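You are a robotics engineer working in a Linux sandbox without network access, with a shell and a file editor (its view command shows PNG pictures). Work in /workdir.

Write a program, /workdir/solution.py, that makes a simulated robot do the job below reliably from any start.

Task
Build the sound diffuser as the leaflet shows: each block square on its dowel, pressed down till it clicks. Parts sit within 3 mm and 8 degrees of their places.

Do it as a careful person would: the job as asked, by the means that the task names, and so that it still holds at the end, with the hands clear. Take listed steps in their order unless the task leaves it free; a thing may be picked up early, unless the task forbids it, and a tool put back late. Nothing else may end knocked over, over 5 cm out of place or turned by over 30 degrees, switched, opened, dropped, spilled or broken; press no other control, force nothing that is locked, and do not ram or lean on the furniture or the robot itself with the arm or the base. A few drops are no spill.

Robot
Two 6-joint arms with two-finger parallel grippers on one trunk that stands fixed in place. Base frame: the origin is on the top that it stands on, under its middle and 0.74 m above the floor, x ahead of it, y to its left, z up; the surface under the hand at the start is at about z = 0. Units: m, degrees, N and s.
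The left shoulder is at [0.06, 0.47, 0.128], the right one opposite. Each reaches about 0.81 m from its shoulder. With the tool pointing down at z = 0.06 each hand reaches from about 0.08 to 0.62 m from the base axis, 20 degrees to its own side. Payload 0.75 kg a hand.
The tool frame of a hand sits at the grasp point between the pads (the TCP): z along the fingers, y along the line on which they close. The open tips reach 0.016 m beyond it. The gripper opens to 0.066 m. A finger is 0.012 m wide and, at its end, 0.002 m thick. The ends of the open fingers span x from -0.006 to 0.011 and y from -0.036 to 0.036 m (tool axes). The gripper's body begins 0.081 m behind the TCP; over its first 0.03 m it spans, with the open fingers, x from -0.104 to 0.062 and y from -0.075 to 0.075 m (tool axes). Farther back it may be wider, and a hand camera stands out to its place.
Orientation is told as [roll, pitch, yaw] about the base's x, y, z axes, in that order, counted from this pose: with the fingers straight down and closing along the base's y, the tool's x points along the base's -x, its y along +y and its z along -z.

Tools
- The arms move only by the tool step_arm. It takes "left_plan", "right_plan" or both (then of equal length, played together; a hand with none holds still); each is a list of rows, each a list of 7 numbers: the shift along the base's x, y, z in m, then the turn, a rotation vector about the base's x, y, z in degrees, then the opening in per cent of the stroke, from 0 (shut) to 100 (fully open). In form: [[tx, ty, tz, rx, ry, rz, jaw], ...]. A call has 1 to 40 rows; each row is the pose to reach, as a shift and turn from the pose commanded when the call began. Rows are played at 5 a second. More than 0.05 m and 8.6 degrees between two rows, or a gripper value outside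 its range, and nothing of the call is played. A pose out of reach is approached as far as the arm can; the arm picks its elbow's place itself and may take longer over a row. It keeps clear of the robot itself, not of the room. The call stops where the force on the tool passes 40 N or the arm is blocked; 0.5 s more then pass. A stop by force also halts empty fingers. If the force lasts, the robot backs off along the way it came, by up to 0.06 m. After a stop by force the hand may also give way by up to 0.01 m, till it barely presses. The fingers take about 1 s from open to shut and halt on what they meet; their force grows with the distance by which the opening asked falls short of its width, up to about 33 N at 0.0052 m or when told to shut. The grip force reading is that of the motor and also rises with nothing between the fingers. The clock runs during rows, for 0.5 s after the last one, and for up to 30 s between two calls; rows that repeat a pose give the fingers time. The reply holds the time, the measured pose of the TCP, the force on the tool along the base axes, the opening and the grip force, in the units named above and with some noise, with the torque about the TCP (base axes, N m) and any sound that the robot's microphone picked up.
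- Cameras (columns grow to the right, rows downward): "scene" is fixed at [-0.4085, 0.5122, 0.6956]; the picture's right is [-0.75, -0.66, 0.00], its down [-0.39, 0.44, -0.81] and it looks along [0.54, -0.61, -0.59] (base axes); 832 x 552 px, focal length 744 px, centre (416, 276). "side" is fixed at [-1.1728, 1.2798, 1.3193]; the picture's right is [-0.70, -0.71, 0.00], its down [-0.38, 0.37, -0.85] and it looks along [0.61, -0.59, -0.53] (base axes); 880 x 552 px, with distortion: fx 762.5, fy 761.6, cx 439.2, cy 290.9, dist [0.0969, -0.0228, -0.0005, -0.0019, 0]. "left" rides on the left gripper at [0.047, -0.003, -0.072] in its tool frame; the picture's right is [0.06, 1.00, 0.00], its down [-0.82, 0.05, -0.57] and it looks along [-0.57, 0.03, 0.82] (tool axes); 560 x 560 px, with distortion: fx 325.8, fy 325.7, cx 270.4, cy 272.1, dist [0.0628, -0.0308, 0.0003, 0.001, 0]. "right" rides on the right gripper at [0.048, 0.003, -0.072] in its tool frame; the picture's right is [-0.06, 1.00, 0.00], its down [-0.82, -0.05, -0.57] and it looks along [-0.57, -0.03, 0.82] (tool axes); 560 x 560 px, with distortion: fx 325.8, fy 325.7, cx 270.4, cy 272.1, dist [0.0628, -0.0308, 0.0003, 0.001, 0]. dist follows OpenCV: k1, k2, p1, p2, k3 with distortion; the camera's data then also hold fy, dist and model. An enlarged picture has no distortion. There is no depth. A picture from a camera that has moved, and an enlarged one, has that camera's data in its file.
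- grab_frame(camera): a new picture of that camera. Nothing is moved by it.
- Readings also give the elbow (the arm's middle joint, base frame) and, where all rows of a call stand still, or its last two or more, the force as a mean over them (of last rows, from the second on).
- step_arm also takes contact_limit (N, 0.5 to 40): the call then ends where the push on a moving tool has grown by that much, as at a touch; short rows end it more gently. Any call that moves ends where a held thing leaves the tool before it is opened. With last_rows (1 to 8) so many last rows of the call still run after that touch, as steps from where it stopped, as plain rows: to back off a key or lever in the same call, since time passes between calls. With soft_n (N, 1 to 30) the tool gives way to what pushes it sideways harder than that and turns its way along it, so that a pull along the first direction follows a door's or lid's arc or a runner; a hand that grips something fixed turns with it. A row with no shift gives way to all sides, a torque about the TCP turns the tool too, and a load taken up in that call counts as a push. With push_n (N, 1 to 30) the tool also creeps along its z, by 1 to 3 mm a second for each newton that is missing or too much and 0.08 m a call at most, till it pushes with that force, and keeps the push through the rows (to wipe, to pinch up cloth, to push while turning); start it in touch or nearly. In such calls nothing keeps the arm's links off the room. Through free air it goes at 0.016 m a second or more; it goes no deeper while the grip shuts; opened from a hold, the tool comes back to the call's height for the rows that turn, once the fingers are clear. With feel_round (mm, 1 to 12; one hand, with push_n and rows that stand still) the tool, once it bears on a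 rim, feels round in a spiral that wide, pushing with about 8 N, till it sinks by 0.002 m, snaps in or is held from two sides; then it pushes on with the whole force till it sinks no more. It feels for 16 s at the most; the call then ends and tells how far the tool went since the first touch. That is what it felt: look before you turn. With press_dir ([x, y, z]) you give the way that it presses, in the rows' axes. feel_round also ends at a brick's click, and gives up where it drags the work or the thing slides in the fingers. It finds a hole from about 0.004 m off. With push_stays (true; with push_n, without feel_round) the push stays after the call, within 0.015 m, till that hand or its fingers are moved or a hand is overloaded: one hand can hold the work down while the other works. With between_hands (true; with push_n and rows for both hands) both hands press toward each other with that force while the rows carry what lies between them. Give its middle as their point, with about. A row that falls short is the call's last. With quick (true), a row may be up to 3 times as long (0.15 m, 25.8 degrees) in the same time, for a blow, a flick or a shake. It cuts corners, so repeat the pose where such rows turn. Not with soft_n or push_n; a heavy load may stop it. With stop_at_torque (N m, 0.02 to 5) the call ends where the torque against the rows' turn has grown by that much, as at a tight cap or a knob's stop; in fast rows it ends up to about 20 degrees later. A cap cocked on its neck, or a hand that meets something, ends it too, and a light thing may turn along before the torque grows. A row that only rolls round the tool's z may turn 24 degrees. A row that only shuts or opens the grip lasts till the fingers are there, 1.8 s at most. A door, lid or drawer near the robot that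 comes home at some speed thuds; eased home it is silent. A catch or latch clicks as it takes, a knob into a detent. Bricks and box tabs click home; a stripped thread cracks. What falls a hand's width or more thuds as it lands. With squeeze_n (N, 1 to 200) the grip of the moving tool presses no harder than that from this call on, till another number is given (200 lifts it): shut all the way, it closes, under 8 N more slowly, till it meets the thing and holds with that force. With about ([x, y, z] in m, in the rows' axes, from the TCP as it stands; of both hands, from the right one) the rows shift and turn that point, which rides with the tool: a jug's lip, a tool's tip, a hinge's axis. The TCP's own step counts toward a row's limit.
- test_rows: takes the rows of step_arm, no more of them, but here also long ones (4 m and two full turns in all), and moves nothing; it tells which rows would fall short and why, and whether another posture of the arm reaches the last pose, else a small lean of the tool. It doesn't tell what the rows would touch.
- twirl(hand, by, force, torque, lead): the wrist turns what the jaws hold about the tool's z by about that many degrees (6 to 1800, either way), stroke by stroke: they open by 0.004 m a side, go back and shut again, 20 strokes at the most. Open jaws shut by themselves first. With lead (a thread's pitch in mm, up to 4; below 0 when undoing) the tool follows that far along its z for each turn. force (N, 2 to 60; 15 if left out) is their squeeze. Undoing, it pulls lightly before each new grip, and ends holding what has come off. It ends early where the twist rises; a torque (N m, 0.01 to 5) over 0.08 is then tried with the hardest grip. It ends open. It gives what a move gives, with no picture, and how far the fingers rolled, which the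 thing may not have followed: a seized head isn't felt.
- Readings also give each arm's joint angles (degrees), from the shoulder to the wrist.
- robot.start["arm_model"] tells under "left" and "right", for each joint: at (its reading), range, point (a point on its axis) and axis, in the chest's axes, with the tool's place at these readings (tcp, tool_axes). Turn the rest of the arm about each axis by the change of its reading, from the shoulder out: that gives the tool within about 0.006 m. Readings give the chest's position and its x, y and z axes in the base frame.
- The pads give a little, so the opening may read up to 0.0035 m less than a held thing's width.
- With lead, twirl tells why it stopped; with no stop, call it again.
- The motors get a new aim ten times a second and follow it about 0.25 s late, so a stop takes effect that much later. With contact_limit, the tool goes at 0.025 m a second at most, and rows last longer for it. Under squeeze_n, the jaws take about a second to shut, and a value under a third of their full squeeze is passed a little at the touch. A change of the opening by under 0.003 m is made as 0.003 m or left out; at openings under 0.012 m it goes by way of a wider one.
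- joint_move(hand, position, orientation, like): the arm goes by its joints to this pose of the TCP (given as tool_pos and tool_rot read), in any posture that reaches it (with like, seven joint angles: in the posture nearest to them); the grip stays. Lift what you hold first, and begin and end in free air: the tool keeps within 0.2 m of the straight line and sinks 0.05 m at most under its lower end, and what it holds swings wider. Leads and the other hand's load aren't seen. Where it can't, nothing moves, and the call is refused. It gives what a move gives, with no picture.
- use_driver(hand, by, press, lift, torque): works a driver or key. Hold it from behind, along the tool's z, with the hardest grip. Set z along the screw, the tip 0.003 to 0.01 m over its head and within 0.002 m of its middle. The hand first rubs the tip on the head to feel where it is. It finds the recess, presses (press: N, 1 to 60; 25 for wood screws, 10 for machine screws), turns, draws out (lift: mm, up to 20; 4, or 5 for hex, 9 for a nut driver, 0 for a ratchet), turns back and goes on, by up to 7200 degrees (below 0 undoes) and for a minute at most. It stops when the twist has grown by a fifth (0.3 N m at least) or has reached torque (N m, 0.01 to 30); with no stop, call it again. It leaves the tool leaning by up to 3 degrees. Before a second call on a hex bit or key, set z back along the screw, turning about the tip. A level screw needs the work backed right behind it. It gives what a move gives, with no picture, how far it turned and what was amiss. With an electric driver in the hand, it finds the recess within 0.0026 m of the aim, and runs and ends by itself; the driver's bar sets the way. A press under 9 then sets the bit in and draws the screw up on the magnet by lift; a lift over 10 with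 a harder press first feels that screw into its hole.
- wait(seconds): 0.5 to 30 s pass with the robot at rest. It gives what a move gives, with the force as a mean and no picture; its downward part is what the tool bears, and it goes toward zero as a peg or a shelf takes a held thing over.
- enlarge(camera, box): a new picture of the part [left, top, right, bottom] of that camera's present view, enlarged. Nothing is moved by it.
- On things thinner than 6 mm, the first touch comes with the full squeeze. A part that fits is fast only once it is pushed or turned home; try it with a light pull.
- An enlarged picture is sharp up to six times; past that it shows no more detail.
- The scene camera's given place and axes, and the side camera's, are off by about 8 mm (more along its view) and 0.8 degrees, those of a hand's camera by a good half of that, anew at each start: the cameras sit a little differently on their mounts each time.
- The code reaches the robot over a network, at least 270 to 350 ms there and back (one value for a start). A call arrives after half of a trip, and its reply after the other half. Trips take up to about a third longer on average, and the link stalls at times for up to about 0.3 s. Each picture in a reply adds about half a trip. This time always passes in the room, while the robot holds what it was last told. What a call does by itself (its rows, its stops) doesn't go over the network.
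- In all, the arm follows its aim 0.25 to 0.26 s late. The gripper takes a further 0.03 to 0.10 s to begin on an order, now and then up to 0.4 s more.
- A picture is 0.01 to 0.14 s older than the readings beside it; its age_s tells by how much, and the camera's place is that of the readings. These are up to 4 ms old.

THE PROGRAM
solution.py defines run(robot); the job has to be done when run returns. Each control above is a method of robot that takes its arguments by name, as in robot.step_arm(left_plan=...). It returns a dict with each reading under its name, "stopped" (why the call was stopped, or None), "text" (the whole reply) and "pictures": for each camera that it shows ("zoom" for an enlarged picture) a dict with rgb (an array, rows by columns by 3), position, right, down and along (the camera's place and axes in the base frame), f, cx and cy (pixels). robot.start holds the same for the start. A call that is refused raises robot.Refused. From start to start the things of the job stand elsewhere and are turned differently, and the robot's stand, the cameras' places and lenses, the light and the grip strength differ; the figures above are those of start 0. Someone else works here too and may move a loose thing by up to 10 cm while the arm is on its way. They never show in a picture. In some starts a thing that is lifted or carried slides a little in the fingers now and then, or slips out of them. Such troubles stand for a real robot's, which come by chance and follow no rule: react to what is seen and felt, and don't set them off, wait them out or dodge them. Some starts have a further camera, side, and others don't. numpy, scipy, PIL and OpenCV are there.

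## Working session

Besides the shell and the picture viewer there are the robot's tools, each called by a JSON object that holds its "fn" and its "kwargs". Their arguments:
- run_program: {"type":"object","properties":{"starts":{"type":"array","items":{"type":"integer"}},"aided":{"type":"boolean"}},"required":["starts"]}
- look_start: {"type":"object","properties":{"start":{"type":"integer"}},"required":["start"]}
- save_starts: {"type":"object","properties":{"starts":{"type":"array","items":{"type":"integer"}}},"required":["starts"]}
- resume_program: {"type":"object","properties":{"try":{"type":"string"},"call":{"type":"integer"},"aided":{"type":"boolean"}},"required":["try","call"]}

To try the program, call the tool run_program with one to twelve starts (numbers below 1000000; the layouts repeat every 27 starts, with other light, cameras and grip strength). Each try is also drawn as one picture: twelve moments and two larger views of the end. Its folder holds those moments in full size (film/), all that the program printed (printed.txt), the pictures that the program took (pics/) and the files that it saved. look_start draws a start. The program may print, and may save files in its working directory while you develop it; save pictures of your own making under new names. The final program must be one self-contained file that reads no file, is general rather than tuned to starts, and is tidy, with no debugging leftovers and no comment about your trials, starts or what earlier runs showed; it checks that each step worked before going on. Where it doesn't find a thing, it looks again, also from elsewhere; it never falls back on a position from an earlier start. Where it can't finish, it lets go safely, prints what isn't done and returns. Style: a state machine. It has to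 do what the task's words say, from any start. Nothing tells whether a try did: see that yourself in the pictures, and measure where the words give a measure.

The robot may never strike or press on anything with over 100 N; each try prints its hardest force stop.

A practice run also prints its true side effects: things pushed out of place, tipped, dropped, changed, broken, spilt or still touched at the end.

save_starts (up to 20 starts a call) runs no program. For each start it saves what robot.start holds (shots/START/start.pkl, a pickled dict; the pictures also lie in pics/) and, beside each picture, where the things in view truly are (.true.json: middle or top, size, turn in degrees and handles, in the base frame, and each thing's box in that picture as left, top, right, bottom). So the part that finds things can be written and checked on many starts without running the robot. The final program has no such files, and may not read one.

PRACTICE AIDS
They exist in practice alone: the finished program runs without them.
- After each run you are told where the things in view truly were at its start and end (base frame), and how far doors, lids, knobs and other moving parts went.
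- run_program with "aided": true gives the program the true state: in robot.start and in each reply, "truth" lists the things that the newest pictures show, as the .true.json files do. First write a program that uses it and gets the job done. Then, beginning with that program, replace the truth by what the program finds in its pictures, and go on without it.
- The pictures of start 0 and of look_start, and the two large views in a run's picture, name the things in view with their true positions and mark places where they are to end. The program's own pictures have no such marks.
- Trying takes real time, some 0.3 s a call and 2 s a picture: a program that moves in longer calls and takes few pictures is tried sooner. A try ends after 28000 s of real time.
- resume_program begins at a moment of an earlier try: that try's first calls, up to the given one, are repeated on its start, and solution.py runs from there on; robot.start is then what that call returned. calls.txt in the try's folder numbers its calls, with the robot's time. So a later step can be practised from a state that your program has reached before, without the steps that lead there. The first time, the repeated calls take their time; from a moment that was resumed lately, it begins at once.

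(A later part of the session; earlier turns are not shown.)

View /workdir/m.png

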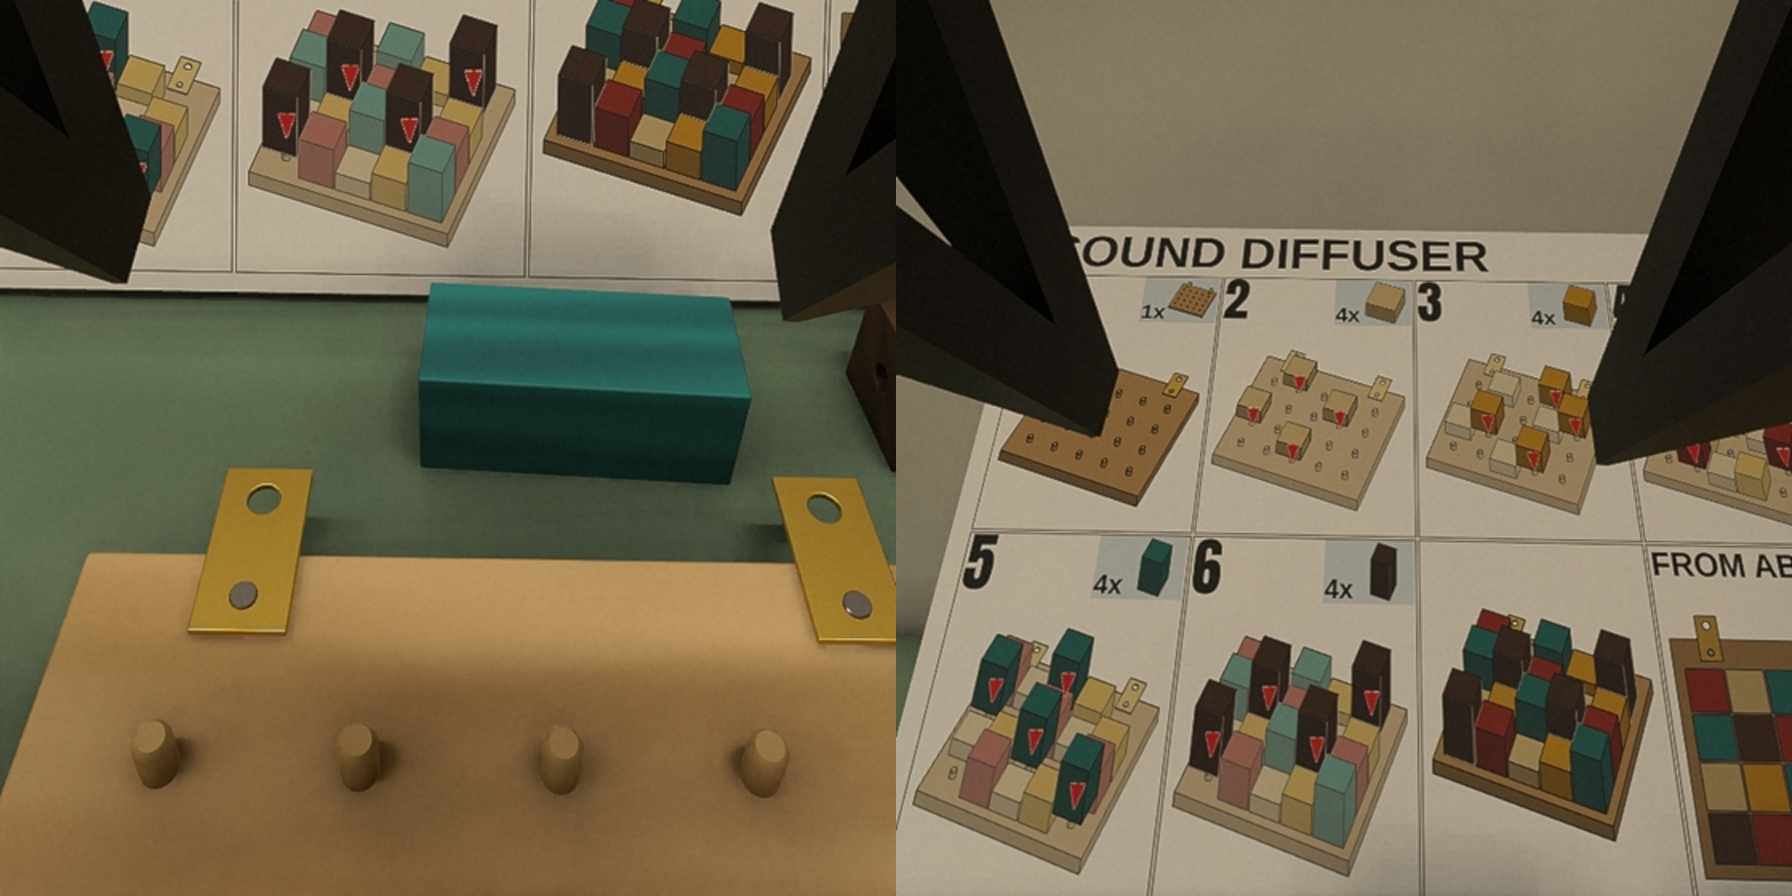

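```bash
cd /workdir; cat > solution.py <<'E'
import numpy as np, cv2
from scipy.spatial.transform import Rotation as Rot
R0=np.diag([-1.,1,-1])
def pose(r,h):
    return np.array(r[h+'_tool_pos']), Rot.from_euler('xyz',r[h+'_tool_rot'],degrees=True).as_matrix()@R0
def go(robot,r,h,p,rpy,jaw=100):
    p0,R_=pose(r,h)
    R1=Rot.from_euler('xyz',rpy,degrees=True).as_matrix()@R0
    d=np.array(p)-p0; w=Rot.from_matrix(R1@R_.T).as_rotvec(degrees=True)
    n=int(max(1,np.ceil(np.linalg.norm(d)/0.04),np.ceil(np.linalg.norm(w)/8)))
    rows=[[*map(float,d*k/n),*map(float,w*k/n),jaw] for k in range(1,n+1)]
    rows+= [rows[-1]]*2
    return robot.step_arm(**{h+'_plan':rows})
def run(robot):
    r=robot.start
    r=go(robot,r,'left',[0.3,0.35,0.25],[0,0,0])
    r=go(robot,r,'right',[0.36,-0.1,0.3],[0,-25,0])
    robot.grab_frame(camera='right')
    robot.grab_frame(camera='scene')
E
python3 - <<'E'
import pickle,cv2,numpy as np
ims=[]
for i in range(20):
    s=pickle.load(open(f'shots/{i}/start.pkl','rb'))
    ims.append(s['pictures']['left']['rgb'][::-1,::-1][0:330,80:500])
m=np.vstack([np.hstack(ims[r*4:r*4+4]) for r in range(3)])
cv2.imwrite('m.png',m[...,::-1])
E
```

```text
(no output)
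```

View /workdir/m.png

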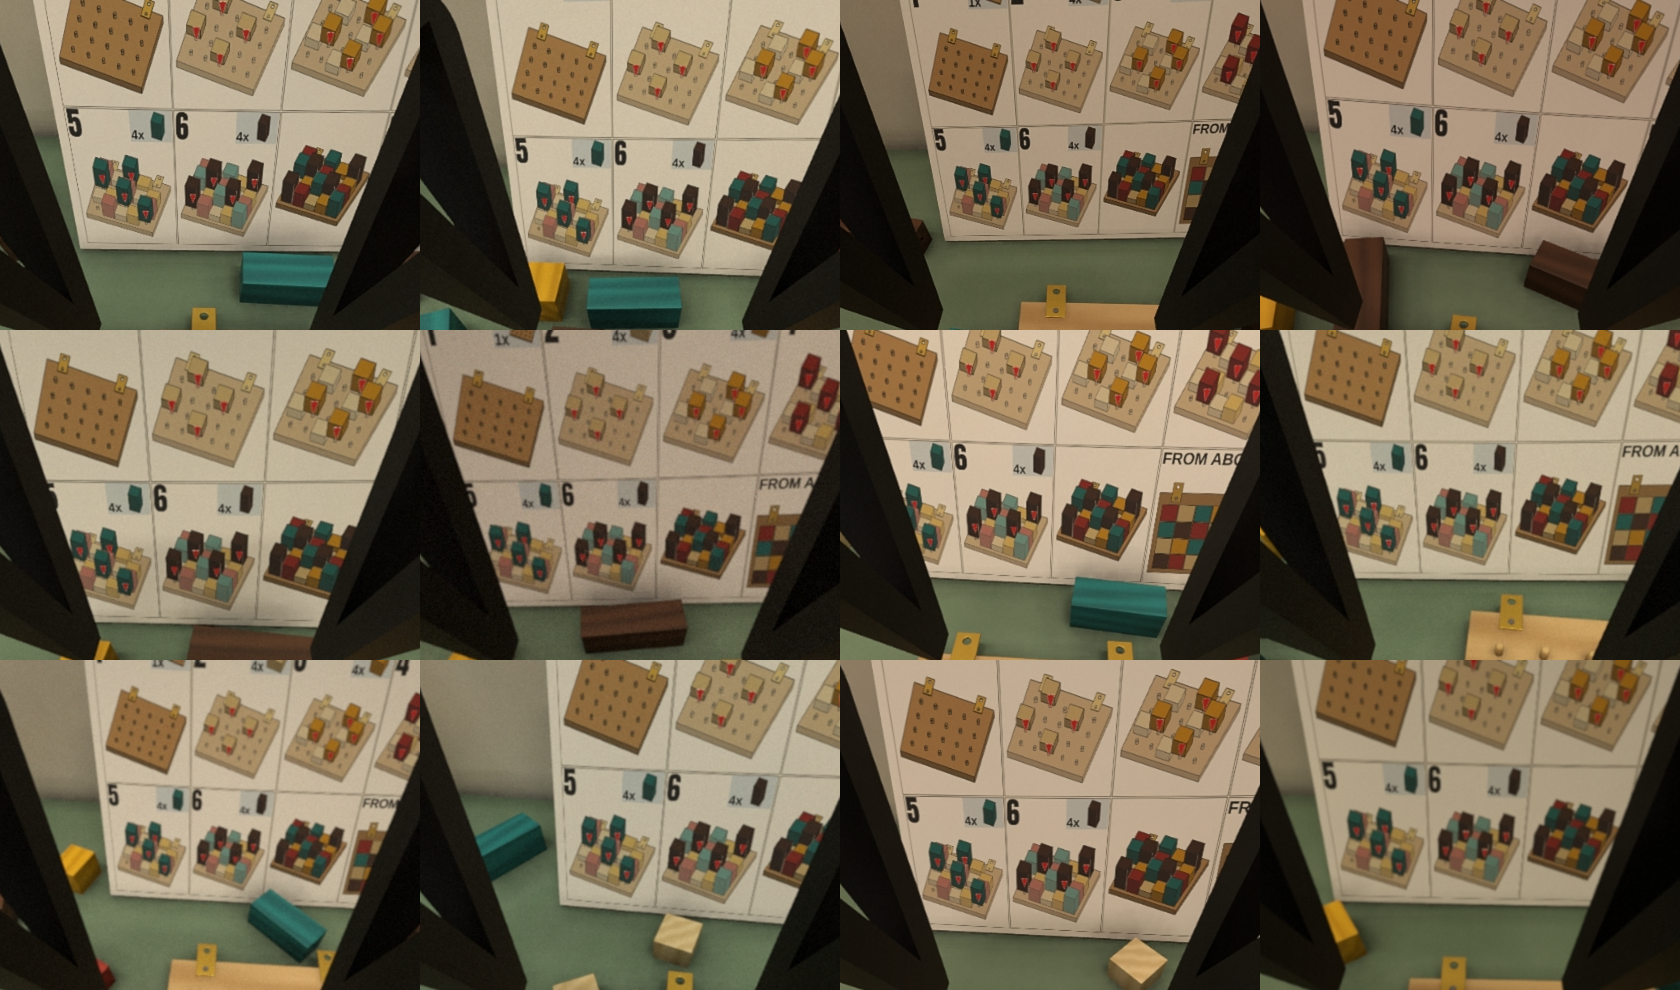

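View /workdir/runs/002_start0/film.png

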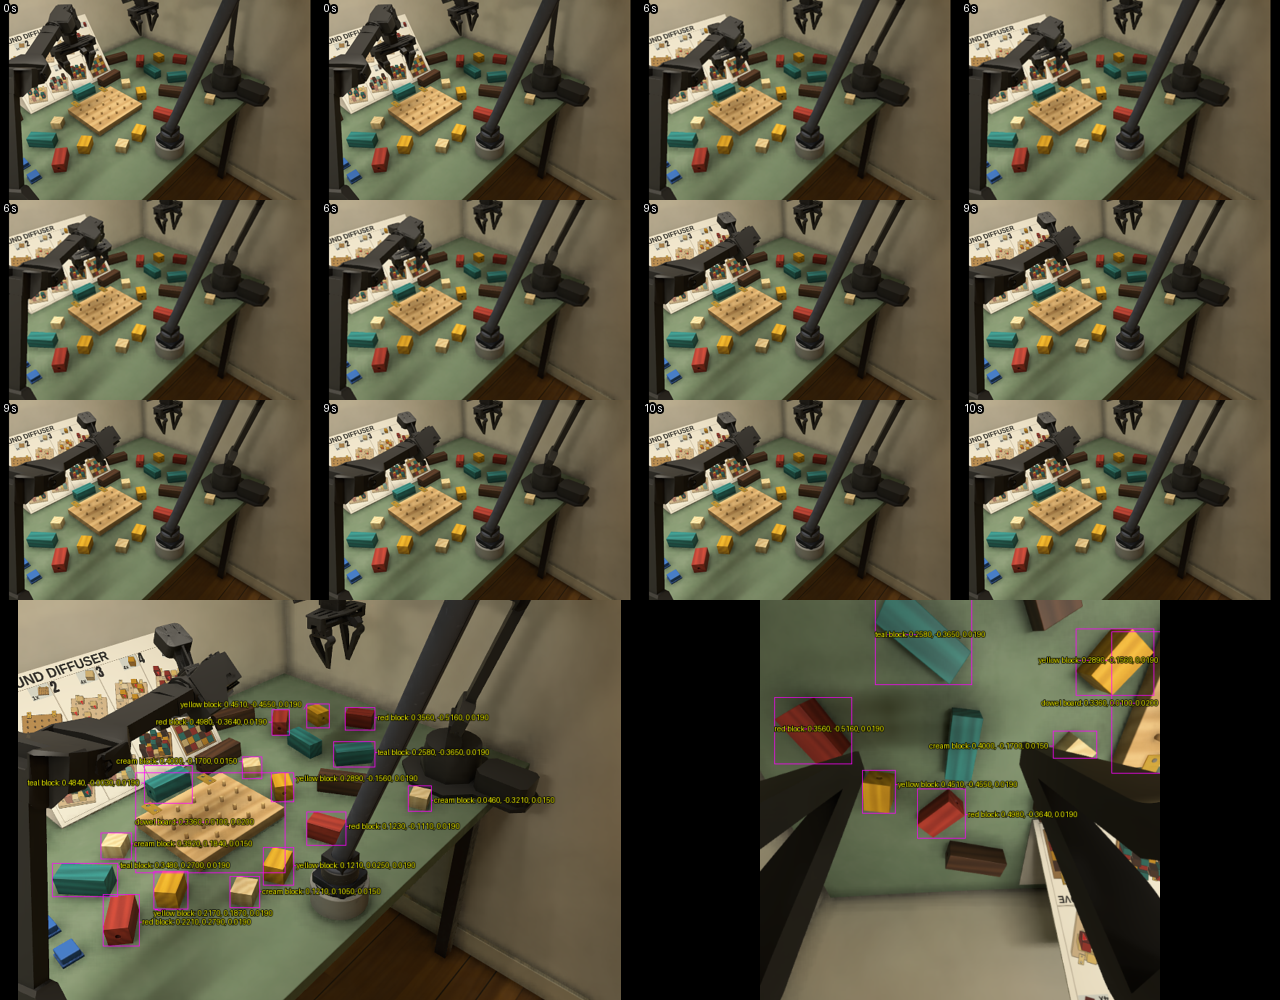

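```bash
cd /workdir; python3 - <<'E'
s=open('solution.py').read()
s=s[:s.index('def run')]+'''def run(robot):
    r=robot.start
    r=go(robot,r,'left',[0.26,0.30,0.12],[0,0,0])
    robot.grab_frame(camera='left')
    r=go(robot,r,'right',[0.42,-0.14,0.2],[0,-25,0])
    robot.grab_frame(camera='right')
    r=go(robot,r,'right',[0.40,-0.36,0.12],[0,0,0])
    robot.grab_frame(camera='right')
    r=go(robot,r,'right',[0.20,-0.2,0.28],[0,20,0])
    robot.grab_frame(camera='right')
    r=go(robot,r,'right',[0.20,-0.2,0.28],[0,20,0],0)
    robot.grab_frame(camera='right')
    r=go(robot,r,'right',[0.20,-0.2,0.28],[0,20,0],57)
    robot.grab_frame(camera='right')
'''
open('solution.py','w').write(s)
E
```

```text
(no output)
```

{"fn": "run_program", "kwargs": {"starts": [0]}}

```text
start 0: the program ran to its end; ended at 16 s after 12 calls; force stops 0; side effects: none; picture: runs/003_start0/film.png
truly, at the start (base frame, m): dowel board middle [0.336, 0.01, 0.02], turned -90.0 degrees; cream block middle [0.392, 0.184, 0.015], turned 127.0 degrees; cream block middle [0.4, -0.17, 0.015], turned -36.0 degrees; cream block middle [0.121, 0.105, 0.015], turned -60.0 degrees; cream block middle [0.046, -0.321, 0.015], turned -71.0 degrees; yellow block middle [0.451, -0.455, 0.019], turned -12.0 degrees; yellow block middle [0.121, 0.025, 0.019], turned 114.0 degrees; yellow block middle [0.289, -0.156, 0.019], turned -35.0 degrees; yellow block middle [0.217, 0.187, 0.019], turned 126.0 degrees; red block middle [0.123, -0.111, 0.019], turned -164.0 degrees; red block middle [0.498, -0.364, 0.019], turned -50.0 degrees; red block middle [0.356, -0.516, 0.019], turned -156.0 degrees; red block middle [0.221, 0.279, 0.019], turned -41.0 degrees; teal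 block middle [0.484, -0.003, 0.019], turned -93.0 degrees; teal block middle [0.348, 0.27, 0.019], turned -142.0 degrees; teal block middle [0.258, -0.365, 0.019], turned 51.0 degrees
truly, at the end (base frame, m): dowel board middle [0.336, 0.01, 0.02], turned -90.0 degrees; cream block middle [0.392, 0.184, 0.015], turned 127.0 degrees; cream block middle [0.4, -0.17, 0.015], turned -36.0 degrees; cream block middle [0.121, 0.105, 0.015], turned -60.0 degrees; cream block middle [0.046, -0.321, 0.015], turned -71.0 degrees; yellow block middle [0.451, -0.455, 0.019], turned -12.0 degrees; yellow block middle [0.121, 0.025, 0.019], turned 114.0 degrees; yellow block middle [0.289, -0.156, 0.019], turned -35.0 degrees; yellow block middle [0.217, 0.187, 0.019], turned 126.0 degrees; red block middle [0.123, -0.111, 0.019], turned -164.0 degrees; red block middle [0.498, -0.364, 0.019], turned -50.0 degrees; red block middle [0.356, -0.516, 0.019], turned -156.0 degrees; red block middle [0.221, 0.279, 0.019], turned -41.0 degrees; teal block middle [0.484, -0.003, 0.019], turned -93.0 degrees; teal block middle [0.348, 0.27, 0.019], turned -142.0 degrees; teal block middle [0.258, -0.365, 0.019], turned 51.0 degrees
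```

```bash
cd /workdir; python3 - <<'E'
import cv2,glob,numpy as np
fs=sorted(glob.glob('runs/003_start0/pics/*.png'))[4:]
print(fs)
ims=[cv2.imread(f)[::-1,::-1] for f in fs]
cv2.imwrite('m.png',np.vstack([np.hstack(ims[:3]),np.hstack(ims[3:6])]))
E
```

```text
['runs/003_start0/pics/002_left.png', 'runs/003_start0/pics/005_right.png', 'runs/003_start0/pics/007_right.png', 'runs/003_start0/pics/010_right.png', 'runs/003_start0/pics/012_right.png', 'runs/003_start0/pics/014_right.png']
```

View /workdir/m.png

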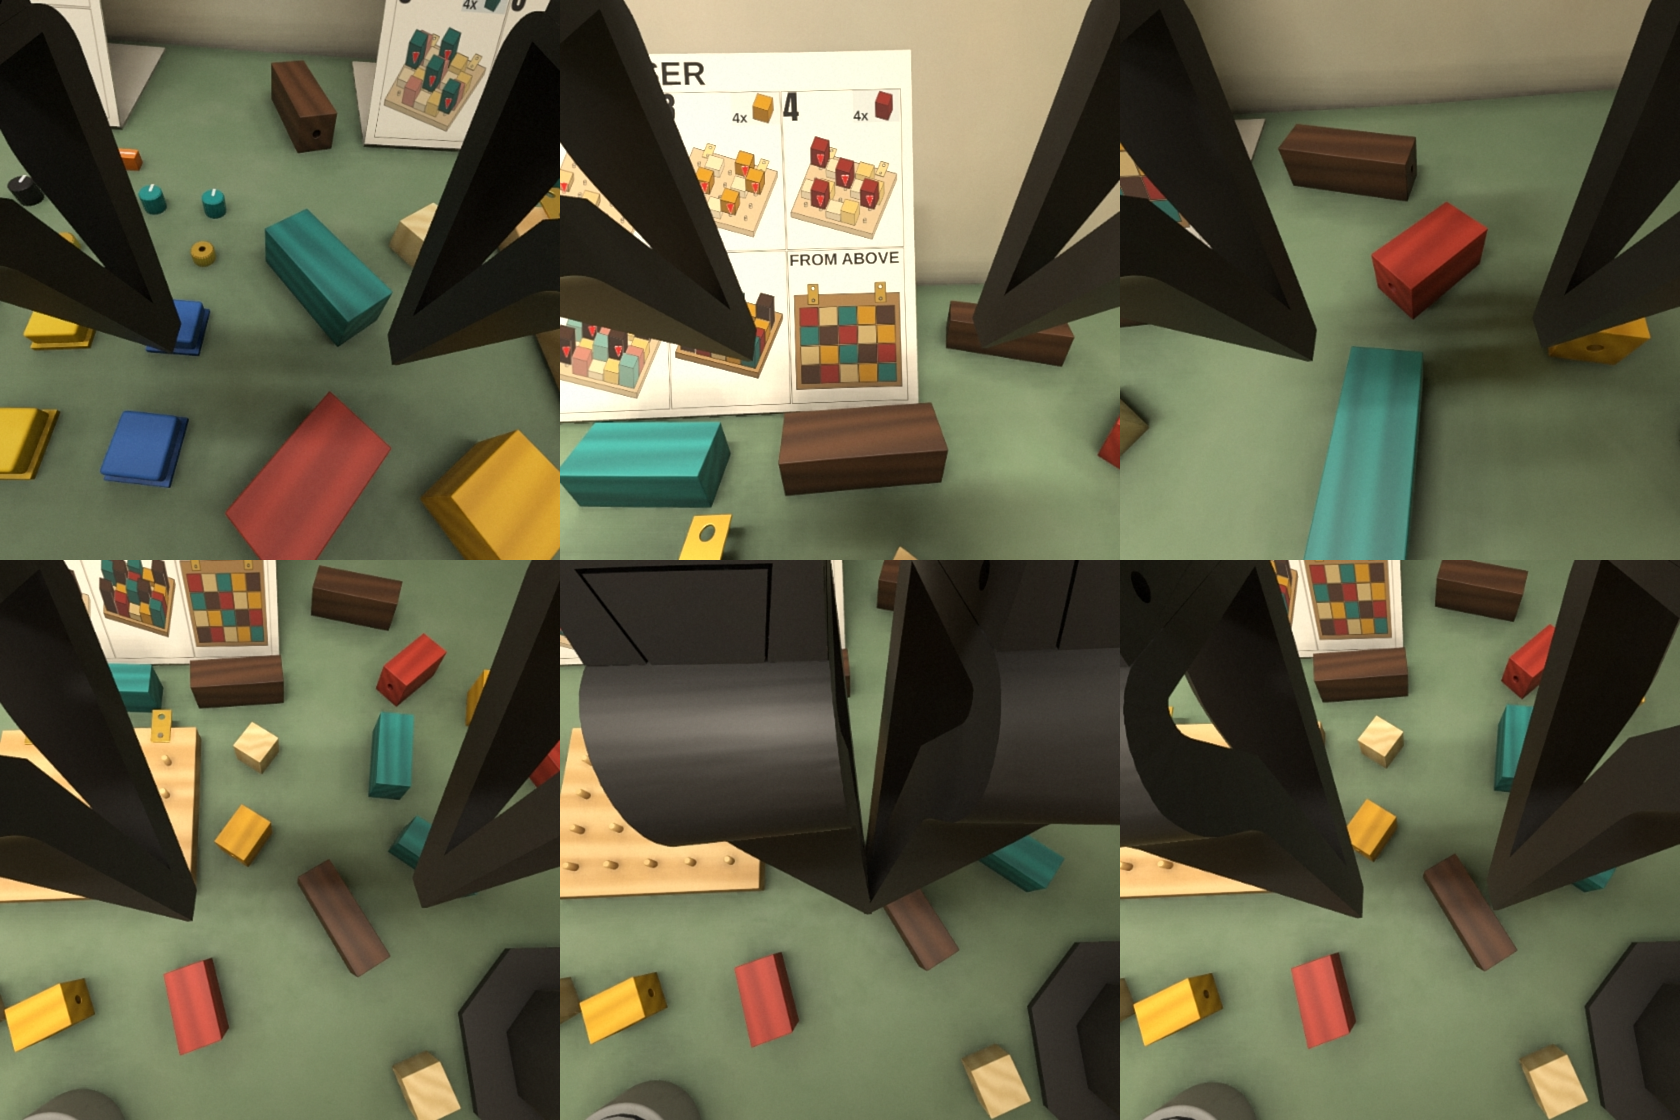

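```bash
cd /workdir
cat > dev/kin.py <<'E'
import numpy as np, cv2, pickle
from scipy.spatial.transform import Rotation as Rot
R0=np.diag([-1.,1,-1])
SH={'left':np.array([.06,.47,.128]),'right':np.array([.06,-.47,.128])}
MIR={'left':np.array([-1,1,1,-1,1,-1.]),'right':np.ones(6)}
UP,OFF,FORE,TOOL=np.hypot(.3,.05955),np.arctan2(.05955,.3),.3,.1997
RT=np.array([[0,0,1.],[0,1,0],[-1,0,0]])
LO=np.radians([-175,-104,2,-175,-105,-175]);HI=np.radians([175,70,178,175,126,175])
def rx(a):c,s=np.cos(a),np.sin(a);return np.array([[1,0,0],[0,c,-s],[0,s,c]])
def ry(a):c,s=np.cos(a),np.sin(a);return np.array([[c,0,s],[0,1,0],[-s,0,c]])
def rz(a):c,s=np.cos(a),np.sin(a);return np.array([[c,-s,0],[s,c,0],[0,0,1]])
def T(R=np.eye(3),p=(0,0,0)):
    M=np.eye(4);M[:3,:3]=R;M[:3,3]=p;return M
def inv(M): return T(M[:3,:3].T,-M[:3,:3].T@M[:3,3])
def fk(h,q):
    B=rz(q[0]);e=SH[h]+B@ry(q[1]+OFF)@[0,0,UP]
    F=B@ry(q[1]+q[2]-np.pi/2);w=e+F[:,0]*FORE
    W=F@rx(q[3])@ry(q[4])@rx(q[5])
    return T(W@RT,w+W[:,0]*TOOL)
def ik(h,M,flip=False):
    W=M[:3,:3]@RT.T;w=M[:3,3]-W[:,0]*TOOL-SH[h]
    r=np.hypot(w[0],w[1]);d=np.linalg.norm(w)
    if d>UP+FORE-1e-4: return None
    q0=np.arctan2(w[1],w[0])
    a=np.arccos((UP**2+d*d-FORE**2)/(2*UP*d));b=np.arccos((UP**2+FORE**2-d*d)/(2*UP*FORE))
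    u=np.arctan2(r,w[2])-a
    q1=u-OFF;q2=u+np.pi-b-q1
    A=(rz(q0)@ry(q1+q2-np.pi/2)).T@W
    s=-1 if flip else 1
    q4=s*np.arccos(np.clip(A[0,0],-1,1))
    return np.array([q0,q1,q2,np.arctan2(s*A[1,0],-s*A[2,0]),q4,np.arctan2(s*A[0,1],s*A[0,2])])
def pose(r,h):
    return T(Rot.from_euler('xyz',r[h+'_tool_rot'],degrees=True).as_matrix()@R0,r[h+'_tool_pos'])
def joints(r,h):
    a=r[h+'_joint angles'];return np.radians(a[:2]+a[3:])*MIR[h]
def go(robot,r,h,M,jaw=100,hold=2,**kw):
    M0=pose(r,h)
    d=M[:3,3]-M0[:3,3]; w=Rot.from_matrix(M[:3,:3]@M0[:3,:3].T).as_rotvec(degrees=True)
    n=int(max(1,np.ceil(np.linalg.norm(d)/0.04),np.ceil(np.linalg.norm(w)/8)))
    rows=[[*map(float,d*k/n),*map(float,w*k/n),jaw] for k in range(1,n+1)]
    rows+= [rows[-1]]*hold
    return robot.step_arm(**{h+'_plan':rows},**kw)
def down(yaw,lean=0,roll=0):
    return rz(np.radians(yaw))@ry(np.radians(-lean))@rx(np.radians(roll))@R0
def jmove(robot,h,M):
    q=np.degrees(ik(h,M))*MIR[h]
    return robot.joint_move(hand=h,position=M[:3,3].tolist(),orientation=Rot.from_matrix(M[:3,:3]@R0.T).as_euler('xyz',degrees=True).tolist(),like=[q[0],q[1],0,*q[2:]])
def strip(r): return {k:v for k,v in r.items() if k!='text'}
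E
python3 - <<'E'
import sys;sys.path.insert(0,'dev')
from kin import *
for i in range(3):
  s=pickle.load(open(f'shots/{i}/start.pkl','rb'))
  for h in('left','right'):
    M=pose(s,h);q=joints(s,h);print(np.round((fk(h,q)-M)[:3,3]*1e3,1),np.round(np.degrees(ik(h,M)-q),2))
    p=s['pictures'][h];C=T(np.array([p['right'],p['down'],p['along']]).T,p['position'])
    print(np.round((inv(M)@C)[:3].T.ravel(),4),p['f'],p['cx'],p['cy'],p.get('dist'))
E
cat > dev/p1.py <<'E'
import time
def run(robot):
    r=robot.start;log=[];rng=np.random.default_rng(1);t0=time.time()
    board=[t for t in r['truth'] if 'board' in t['name']][0];c=np.array(board['centre'])
    for h,o in(('left','right'),('right','left')):
        sg=1 if h=='left' else -1
        r=go(robot,r,o,T(down(sg*30),[.3,-sg*.42,.22]))
        n=0
        while n<22:
            az=np.degrees(np.arctan2(*(c-SH[h])[1::-1]))
            R=down(az+rng.uniform(-130,130),rng.uniform(-35,35),rng.uniform(-25,25))
            ray=R@ry(np.radians(-rng.uniform(10,25)))@[0,0,1]
            cam=c+[rng.uniform(-.03,.03),rng.uniform(-.03,.03),0]-ray*rng.uniform(.24,.34)
            M=T(R,cam-R@[.047,0,-.072]);q=ik(h,M)
            if q is None or (q<LO+.15).any() or (q>HI-.15).any() or q[2]<.45 or q[4]<.4 or M[2,3]<.14 or M[0,3]>.42 or M[0,3]<.2 or (M[:3,3]-R[:,2]*.2)[0]<.16: continue
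            try: r=jmove(robot,h,M) if n%2 else go(robot,r,h,T(down(az),(M[:3,3]+pose(r,h)[:3,3])/2));r=jmove(robot,h,M)
            except robot.Refused as e: print(e);continue
            n+=1
            g=robot.grab_frame(camera=h);log.append((h,M,strip(r),g['pictures'][h]))
        print(h,time.time()-t0,r['time_s'])
    pickle.dump((board,log),open('cal.pkl','wb'))
    print(r['text'])
    r=jmove(robot,'right',T(down(0),[.3,-.15,.16]))
    r=jmove(robot,'left',T(down(-90,55),[.3,.2,.22]))
    log=[]
    for yaw,jaw in((0,100),(90,100),(90,58),(-90,58),(0,58),(0,0)):
        r=go(robot,r,'right',T(down(yaw),[.3,-.15,.16]),jaw,6)
        log.append((strip(r),robot.enlarge(camera='left',box=[130,130,430,430])['pictures']['zoom']))
    pickle.dump(log,open('grip.pkl','wb'))
E
cat dev/kin.py dev/p1.py > solution.py
```

```text
[ 0.2  0.2 -0.4] [-0.08 -0.09  0.06  0.11 -0.12 -0.07]
[ 5.990e-02  9.982e-01 -5.000e-04 -8.175e-01  4.880e-02 -5.738e-01
 -5.727e-01  3.480e-02  8.189e-01  4.720e-02 -2.000e-03 -7.170e-02] 325.8 270.4 272.1 [ 0.0628 -0.0308  0.0003  0.001   0.    ]
[ 0.2 -0.2 -0.1] [ 0.04 -0.09  0.09  0.01 -0.13  0.03]
[-5.920e-02  9.983e-01  3.000e-04 -8.173e-01 -4.830e-02 -5.742e-01
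 -5.732e-01 -3.420e-02  8.187e-01  4.660e-02  3.300e-03 -7.150e-02] 325.8 270.4 272.1 [ 0.0628 -0.0308  0.0003  0.001   0.    ]
[-0.3 -0.3  0.2] [ 0.04 -0.06  0.13  0.01 -0.11 -0.05]
[ 0.0612  0.9981 -0.0012 -0.8167  0.0493 -0.575  -0.5738  0.0362  0.8181
  0.0484 -0.0022 -0.0714] 325.8 270.4 272.1 [ 0.0628 -0.0308  0.0003  0.001   0.    ]
[-0.6  0.  -0.1] [-0.04  0.   -0.02 -0.05 -0.08 -0.05]
[-6.020e-02  9.981e-01  1.000e-04 -8.168e-01 -4.930e-02 -5.749e-01
 -5.738e-01 -3.470e-02  8.183e-01  4.760e-02  3.800e-03 -7.120e-02] 325.8 270.4 272.1 [ 0.0628 -0.0308  0.0003  0.001   0.    ]
[-0.1 -0.   0.2] [-0.04 -0.06  0.14  0.11 -0.12 -0.03]
[ 5.980e-02  9.982e-01  6.000e-04 -8.166e-01  4.930e-02 -5.750e-01
 -5.740e-01  3.400e-02  8.180e-01  4.740e-02 -4.300e-03 -7.180e-02] 325.8 270.4 272.1 [ 0.0628 -0.0308  0.0003  0.001   0.    ]
[-0.5  0.1  0.4] [-0.02  0.01  0.05 -0.09 -0.1  -0.03]
[-0.0604  0.9982  0.001  -0.8167 -0.0487 -0.5751 -0.574  -0.0356  0.818
  0.0482  0.0022 -0.0714] 325.8 270.4 272.1 [ 0.0628 -0.0308  0.0003  0.001   0.    ]
```

{"fn": "run_program", "kwargs": {"starts": [0,4], "aided": true}}

```text
start 0: the program ran to its end; ended at 236 s after 148 calls; force stops 0; side effects: none; picture: runs/004_start0/film.png
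truly, at the start (base frame, m): dowel board middle [0.336, 0.01, 0.02], turned -90.0 degrees; cream block middle [0.392, 0.184, 0.015], turned 127.0 degrees; cream block middle [0.4, -0.17, 0.015], turned -36.0 degrees; cream block middle [0.121, 0.105, 0.015], turned -60.0 degrees; cream block middle [0.046, -0.321, 0.015], turned -71.0 degrees; yellow block middle [0.451, -0.455, 0.019], turned -12.0 degrees; yellow block middle [0.121, 0.025, 0.019], turned 114.0 degrees; yellow block middle [0.289, -0.156, 0.019], turned -35.0 degrees; yellow block middle [0.217, 0.187, 0.019], turned 126.0 degrees; red block middle [0.123, -0.111, 0.019], turned -164.0 degrees; red block middle [0.498, -0.364, 0.019], turned -50.0 degrees; red block middle [0.356, -0.516, 0.019], turned -156.0 degrees; red block middle [0.221, 0.279, 0.019], turned -41.0 degrees; teal block middle [0.484, -0.003, 0.019], turned -93.0 degrees; teal block middle [0.348, 0.27, 0.019], turned -142.0 degrees; teal block middle [0.258, -0.365, 0.019], turned 51.0 degrees
truly, at the end (base frame, m): dowel board middle [0.336, 0.01, 0.02], turned -90.0 degrees; cream block middle [0.392, 0.184, 0.015], turned 127.0 degrees; cream block middle [0.4, -0.17, 0.015], turned -36.0 degrees; cream block middle [0.121, 0.105, 0.015], turned -60.0 degrees; cream block middle [0.046, -0.321, 0.015], turned -71.0 degrees; yellow block middle [0.451, -0.455, 0.019], turned -12.0 degrees; yellow block middle [0.121, 0.025, 0.019], turned 114.0 degrees; yellow block middle [0.289, -0.156, 0.019], turned -35.0 degrees; yellow block middle [0.217, 0.187, 0.019], turned 126.0 degrees; red block middle [0.123, -0.111, 0.019], turned -164.0 degrees; red block middle [0.498, -0.364, 0.019], turned -50.0 degrees; red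 block middle [0.356, -0.516, 0.019], turned -156.0 degrees; red block middle [0.221, 0.279, 0.019], turned -41.0 degrees; teal block middle [0.484, -0.003, 0.019], turned -93.0 degrees; teal block middle [0.348, 0.27, 0.019], turned -142.0 degrees; teal block middle [0.258, -0.365, 0.019], turned 51.0 degrees
left 100.29504942893982 105.8
right 199.76614022254944 206.0
time_s: 206.0
left_tool_pos: [0.2979, 0.4195, 0.2263]
left_tool_rot: [-0.7, -0.2, -30.4]
left_wrist_force: [0.3, 0.1, -0.2]
left_torque: [0.01, 0.02, -0.01]
left_finger_gap: 0.066
left_grasp_force: 0.1
left_joint angles: [11.4, -21.9, 0.0, 112.4, 0.7, 89.6, -19.0]
left_elbow: [0.004, 0.4808, 0.429]
right_tool_pos: [0.3706, -0.1235, 0.1367]
right_tool_rot: [-4.0, -24.5, 109.1]
right_wrist_force: [2.8, 2.8, 0.4]
right_torque: [0.0, 0.02, 0.05]
right_finger_gap: 0.066
right_grasp_force: 0.0
right_joint angles: [39.1, 14.1, 0.0, 92.6, 24.2, 62.6, -78.3]
right_elbow: [0.1619, -0.3872, 0.4041]
chest position: [0.0002, -0.0, 0.1279]
chest axes: [[1.0, 0.0, 0.0], [0.0, 1.0, 0.0], [0.0, 0.0, 1.0]]

start 4: the program ran to its end; ended at 236 s after 148 calls; force stops 0; side effects: none; picture: runs/004_start4/film.png
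truly, at the start (base frame, m): dowel board middle [0.286, 0.06, 0.02], turned -90.0 degrees; cream block middle [0.383, 0.318, 0.015], turned -29.0 degrees; cream block middle [0.438, -0.157, 0.015], turned 109.0 degrees; cream block middle [0.201, 0.325, 0.015], turned 36.0 degrees; cream block middle [0.154, -0.352, 0.015], turned -152.0 degrees; yellow block middle [0.267, -0.315, 0.019], turned -171.0 degrees; yellow block middle [0.061, 0.248, 0.019], turned -99.0 degrees; yellow block middle [0.303, -0.135, 0.019], turned -42.0 degrees; yellow block middle [0.417, 0.226, 0.019], turned -7.0 degrees; red block middle [0.114, -0.001, 0.019], turned 147.0 degrees; red block middle [0.326, -0.209, 0.019], turned 1.0 degrees; red block middle [0.432, -0.331, 0.019], turned 100.0 degrees; red block middle [0.27, 0.25, 0.019], turned -11.0 degrees; teal block middle [0.427, -0.249, 0.019], turned -155.0 degrees; teal block middle [0.086, 0.14, 0.019], turned 134.0 degrees; teal block middle [0.114, -0.267, 0.019], turned -160.0 degrees
truly, at the end (base frame, m): dowel board middle [0.286, 0.06, 0.02], turned -90.0 degrees; cream block middle [0.383, 0.318, 0.015], turned -29.0 degrees; cream block middle [0.438, -0.157, 0.015], turned 109.0 degrees; cream block middle [0.201, 0.325, 0.015], turned 36.0 degrees; cream block middle [0.154, -0.352, 0.015], turned -152.0 degrees; yellow block middle [0.267, -0.315, 0.019], turned -171.0 degrees; yellow block middle [0.061, 0.248, 0.019], turned -99.0 degrees; yellow block middle [0.303, -0.135, 0.019], turned -42.0 degrees; yellow block middle [0.417, 0.226, 0.019], turned -7.0 degrees; red block middle [0.114, -0.001, 0.019], turned 147.0 degrees; red block middle [0.326, -0.209, 0.019], turned 1.0 degrees; red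 block middle [0.432, -0.331, 0.019], turned 100.0 degrees; red block middle [0.27, 0.25, 0.019], turned -11.0 degrees; teal block middle [0.427, -0.249, 0.019], turned -155.0 degrees; teal block middle [0.086, 0.14, 0.019], turned 134.0 degrees; teal block middle [0.114, -0.267, 0.019], turned -160.0 degrees
left 104.86934447288513 109.2
right 209.1143605709076 212.2
time_s: 212.2
left_tool_pos: [0.2993, 0.4198, 0.2263]
left_tool_rot: [1.2, 0.3, -30.5]
left_wrist_force: [1.2, -0.5, 0.1]
left_torque: [0.04, 0.01, -0.04]
left_finger_gap: 0.0659
left_grasp_force: 0.1
left_joint angles: [12.9, -21.7, 0.0, 112.2, -1.3, 89.5, -17.7]
left_elbow: [0.0059, 0.4821, 0.4291]
right_tool_pos: [0.2569, 0.011, 0.1704]
right_tool_rot: [13.9, 24.8, -53.5]
right_wrist_force: [-1.4, -3.8, -1.0]
right_torque: [0.09, -0.03, 0.02]
right_finger_gap: 0.0659
right_grasp_force: 0.2
right_joint angles: [61.9, 16.7, 0.0, 83.2, 18.4, 57.4, 111.5]
right_elbow: [0.1278, -0.3429, 0.3978]
chest position: [-0.0001, 0.0001, 0.128]
chest axes: [[1.0, 0.0, 0.0], [0.0, 1.0, 0.0], [0.0, 0.0, 1.0]]
```

```bash
cd /workdir; ls -la --time-style=full-iso runs/004_start0 runs/004_start4 | head -30; python3 - <<'E'
import pickle,cv2,numpy as np
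log=pickle.load(open('runs/004_start0/grip.pkl','rb'))
ims=[p['rgb'][::-1,::-1,::-1] for r,p in log]
ims=[(255*(i/255.)**.6).astype('u1') for i in ims]
cv2.imwrite('m.png',np.vstack([np.hstack(ims[:3]),np.hstack(ims[3:6])]))
print({k:v for k,v in log[0][1].items() if k!='rgb'})
E
```

```text
runs/004_start0:
total 47500
drwxr-xr-x 4 agent agent     4096 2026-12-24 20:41:21.010317926 +0000 .
drwxr-xr-x 6 agent agent     4096 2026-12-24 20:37:19.306307731 +0000 ..
-rw-r--r-- 1 agent agent 41567240 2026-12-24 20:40:40.094316200 +0000 cal.pkl
-rw-r--r-- 1 agent agent     3152 1970-01-01 00:00:00.000000000 +0000 calls.txt
drwxr-xr-x 2 agent agent     4096 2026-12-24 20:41:20.990317925 +0000 film
-rw-r--r-- 1 agent agent  1365858 1970-01-01 00:00:00.000000000 +0000 film.png
-rw-r--r-- 1 agent agent  5667266 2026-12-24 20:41:05.534113261 +0000 grip.pkl
drwxr-xr-x 2 agent agent     4096 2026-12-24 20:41:05.516107668 +0000 pics
-rw-r--r-- 1 agent agent      759 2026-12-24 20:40:40.094316200 +0000 printed.txt
-rw-r--r-- 1 agent agent     4120 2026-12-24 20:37:19.330655398 +0000 solution.py

runs/004_start4:
total 47424
drwxr-xr-x 4 agent agent     4096 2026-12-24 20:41:23.054318012 +0000 .
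drwxr-xr-x 6 agent agent     4096 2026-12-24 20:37:19.306307731 +0000 ..
-rw-r--r-- 1 agent agent 41567240 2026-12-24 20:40:49.234316585 +0000 cal.pkl
-rw-r--r-- 1 agent agent     3153 1970-01-01 00:00:00.000000000 +0000 calls.txt
drwxr-xr-x 2 agent agent     4096 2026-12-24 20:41:23.014318010 +0000 film
-rw-r--r-- 1 agent agent  1287038 1970-01-01 00:00:00.000000000 +0000 film.png
-rw-r--r-- 1 agent agent  5667431 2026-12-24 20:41:09.861149666 +0000 grip.pkl
drwxr-xr-x 2 agent agent     4096 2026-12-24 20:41:09.843564473 +0000 pics
-rw-r--r-- 1 agent agent      765 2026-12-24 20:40:49.234316585 +0000 printed.txt
-rw-r--r-- 1 agent agent     4120 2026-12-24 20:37:18.779654834 +0000 solution.py
{'position': array([0.2978, 0.2884, 0.2202]), 'right': array([ 0.998 ,  0.0372, -0.0529]), 'down': array([ 0.0532, -0.0072,  0.9986]), 'along': array([ 0.0367, -0.9993, -0.0091]), 'f': 615.4, 'cx': 262.7, 'cy': 265.5, 'age_s': 0.035}
```

View /workdir/m.png

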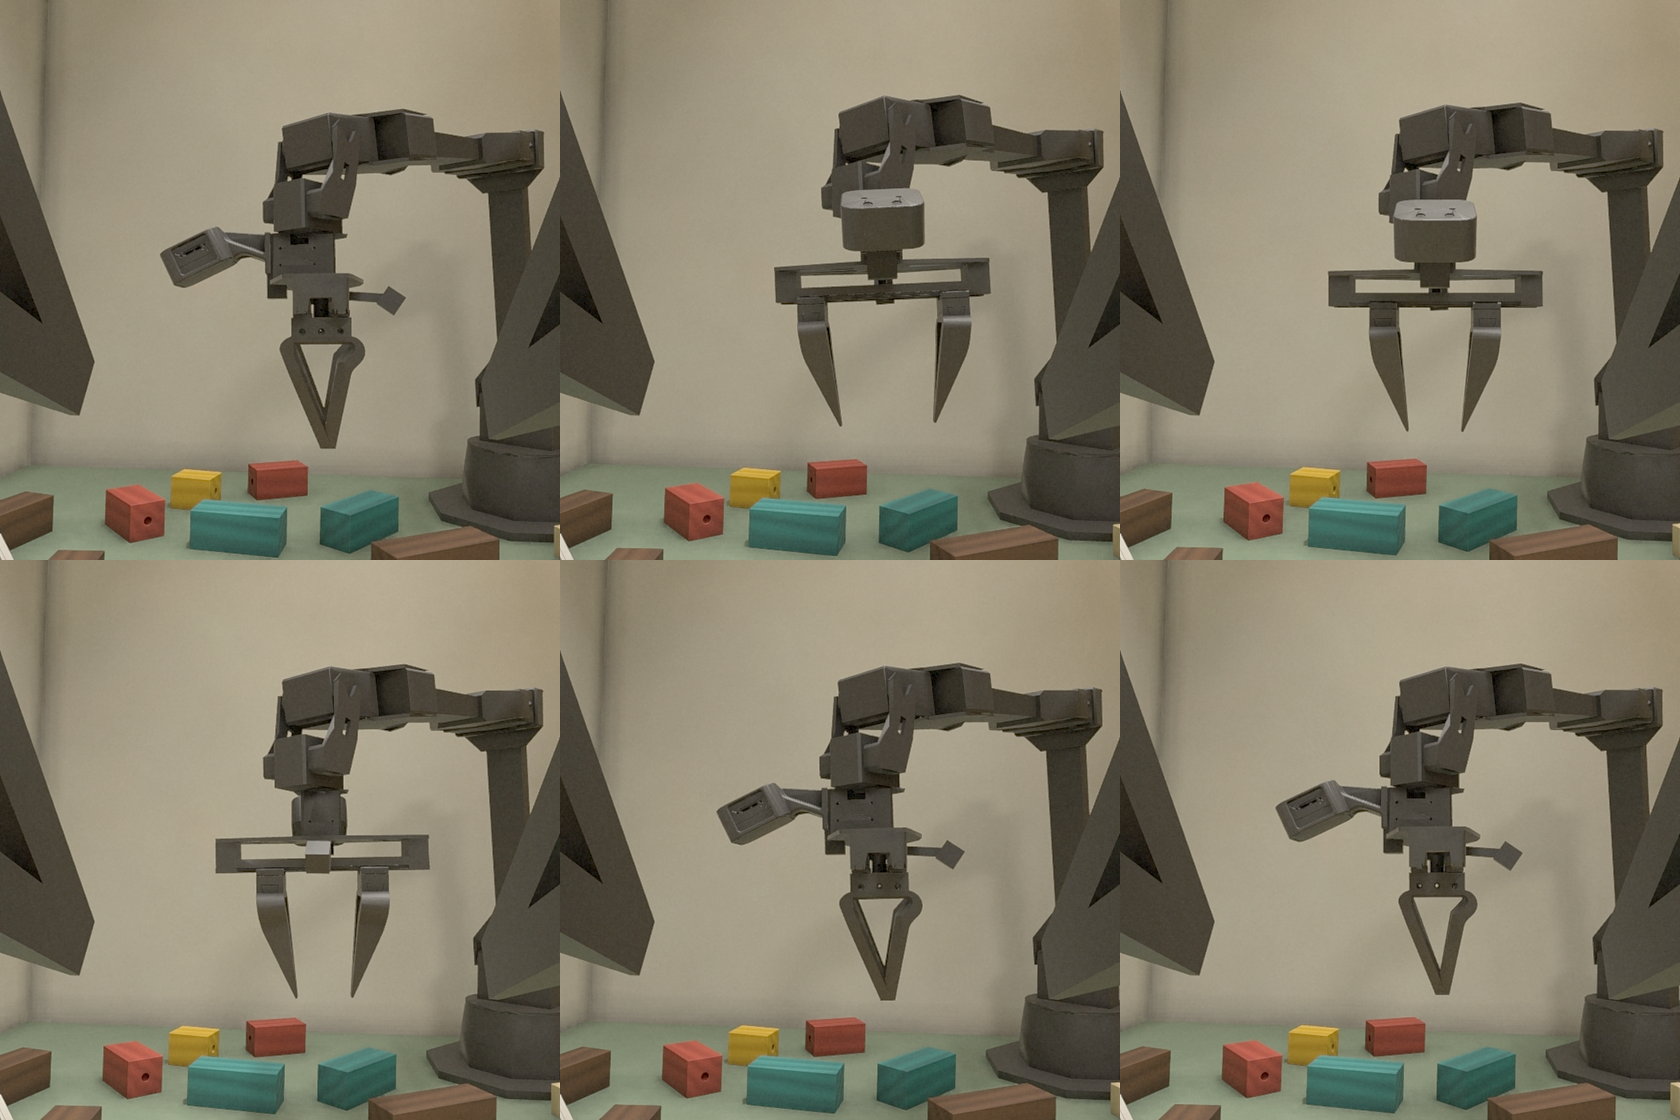

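```bash
cd /workdir
python3 - <<'E'
import pickle,cv2,numpy as np
ims=[]
for i in range(20):
    s=pickle.load(open(f'shots/{i}/start.pkl','rb'))
    for h in ('left','right'):
        ims.append(cv2.resize(s['pictures'][h]['rgb'][0:260],None,fx=.6,fy=.6,interpolation=cv2.INTER_AREA))
m=np.vstack([np.hstack(ims[r*5:r*5+5]) for r in range(8)])
cv2.imwrite('m.png',m[...,::-1])
E
```

```text
(no output)
```

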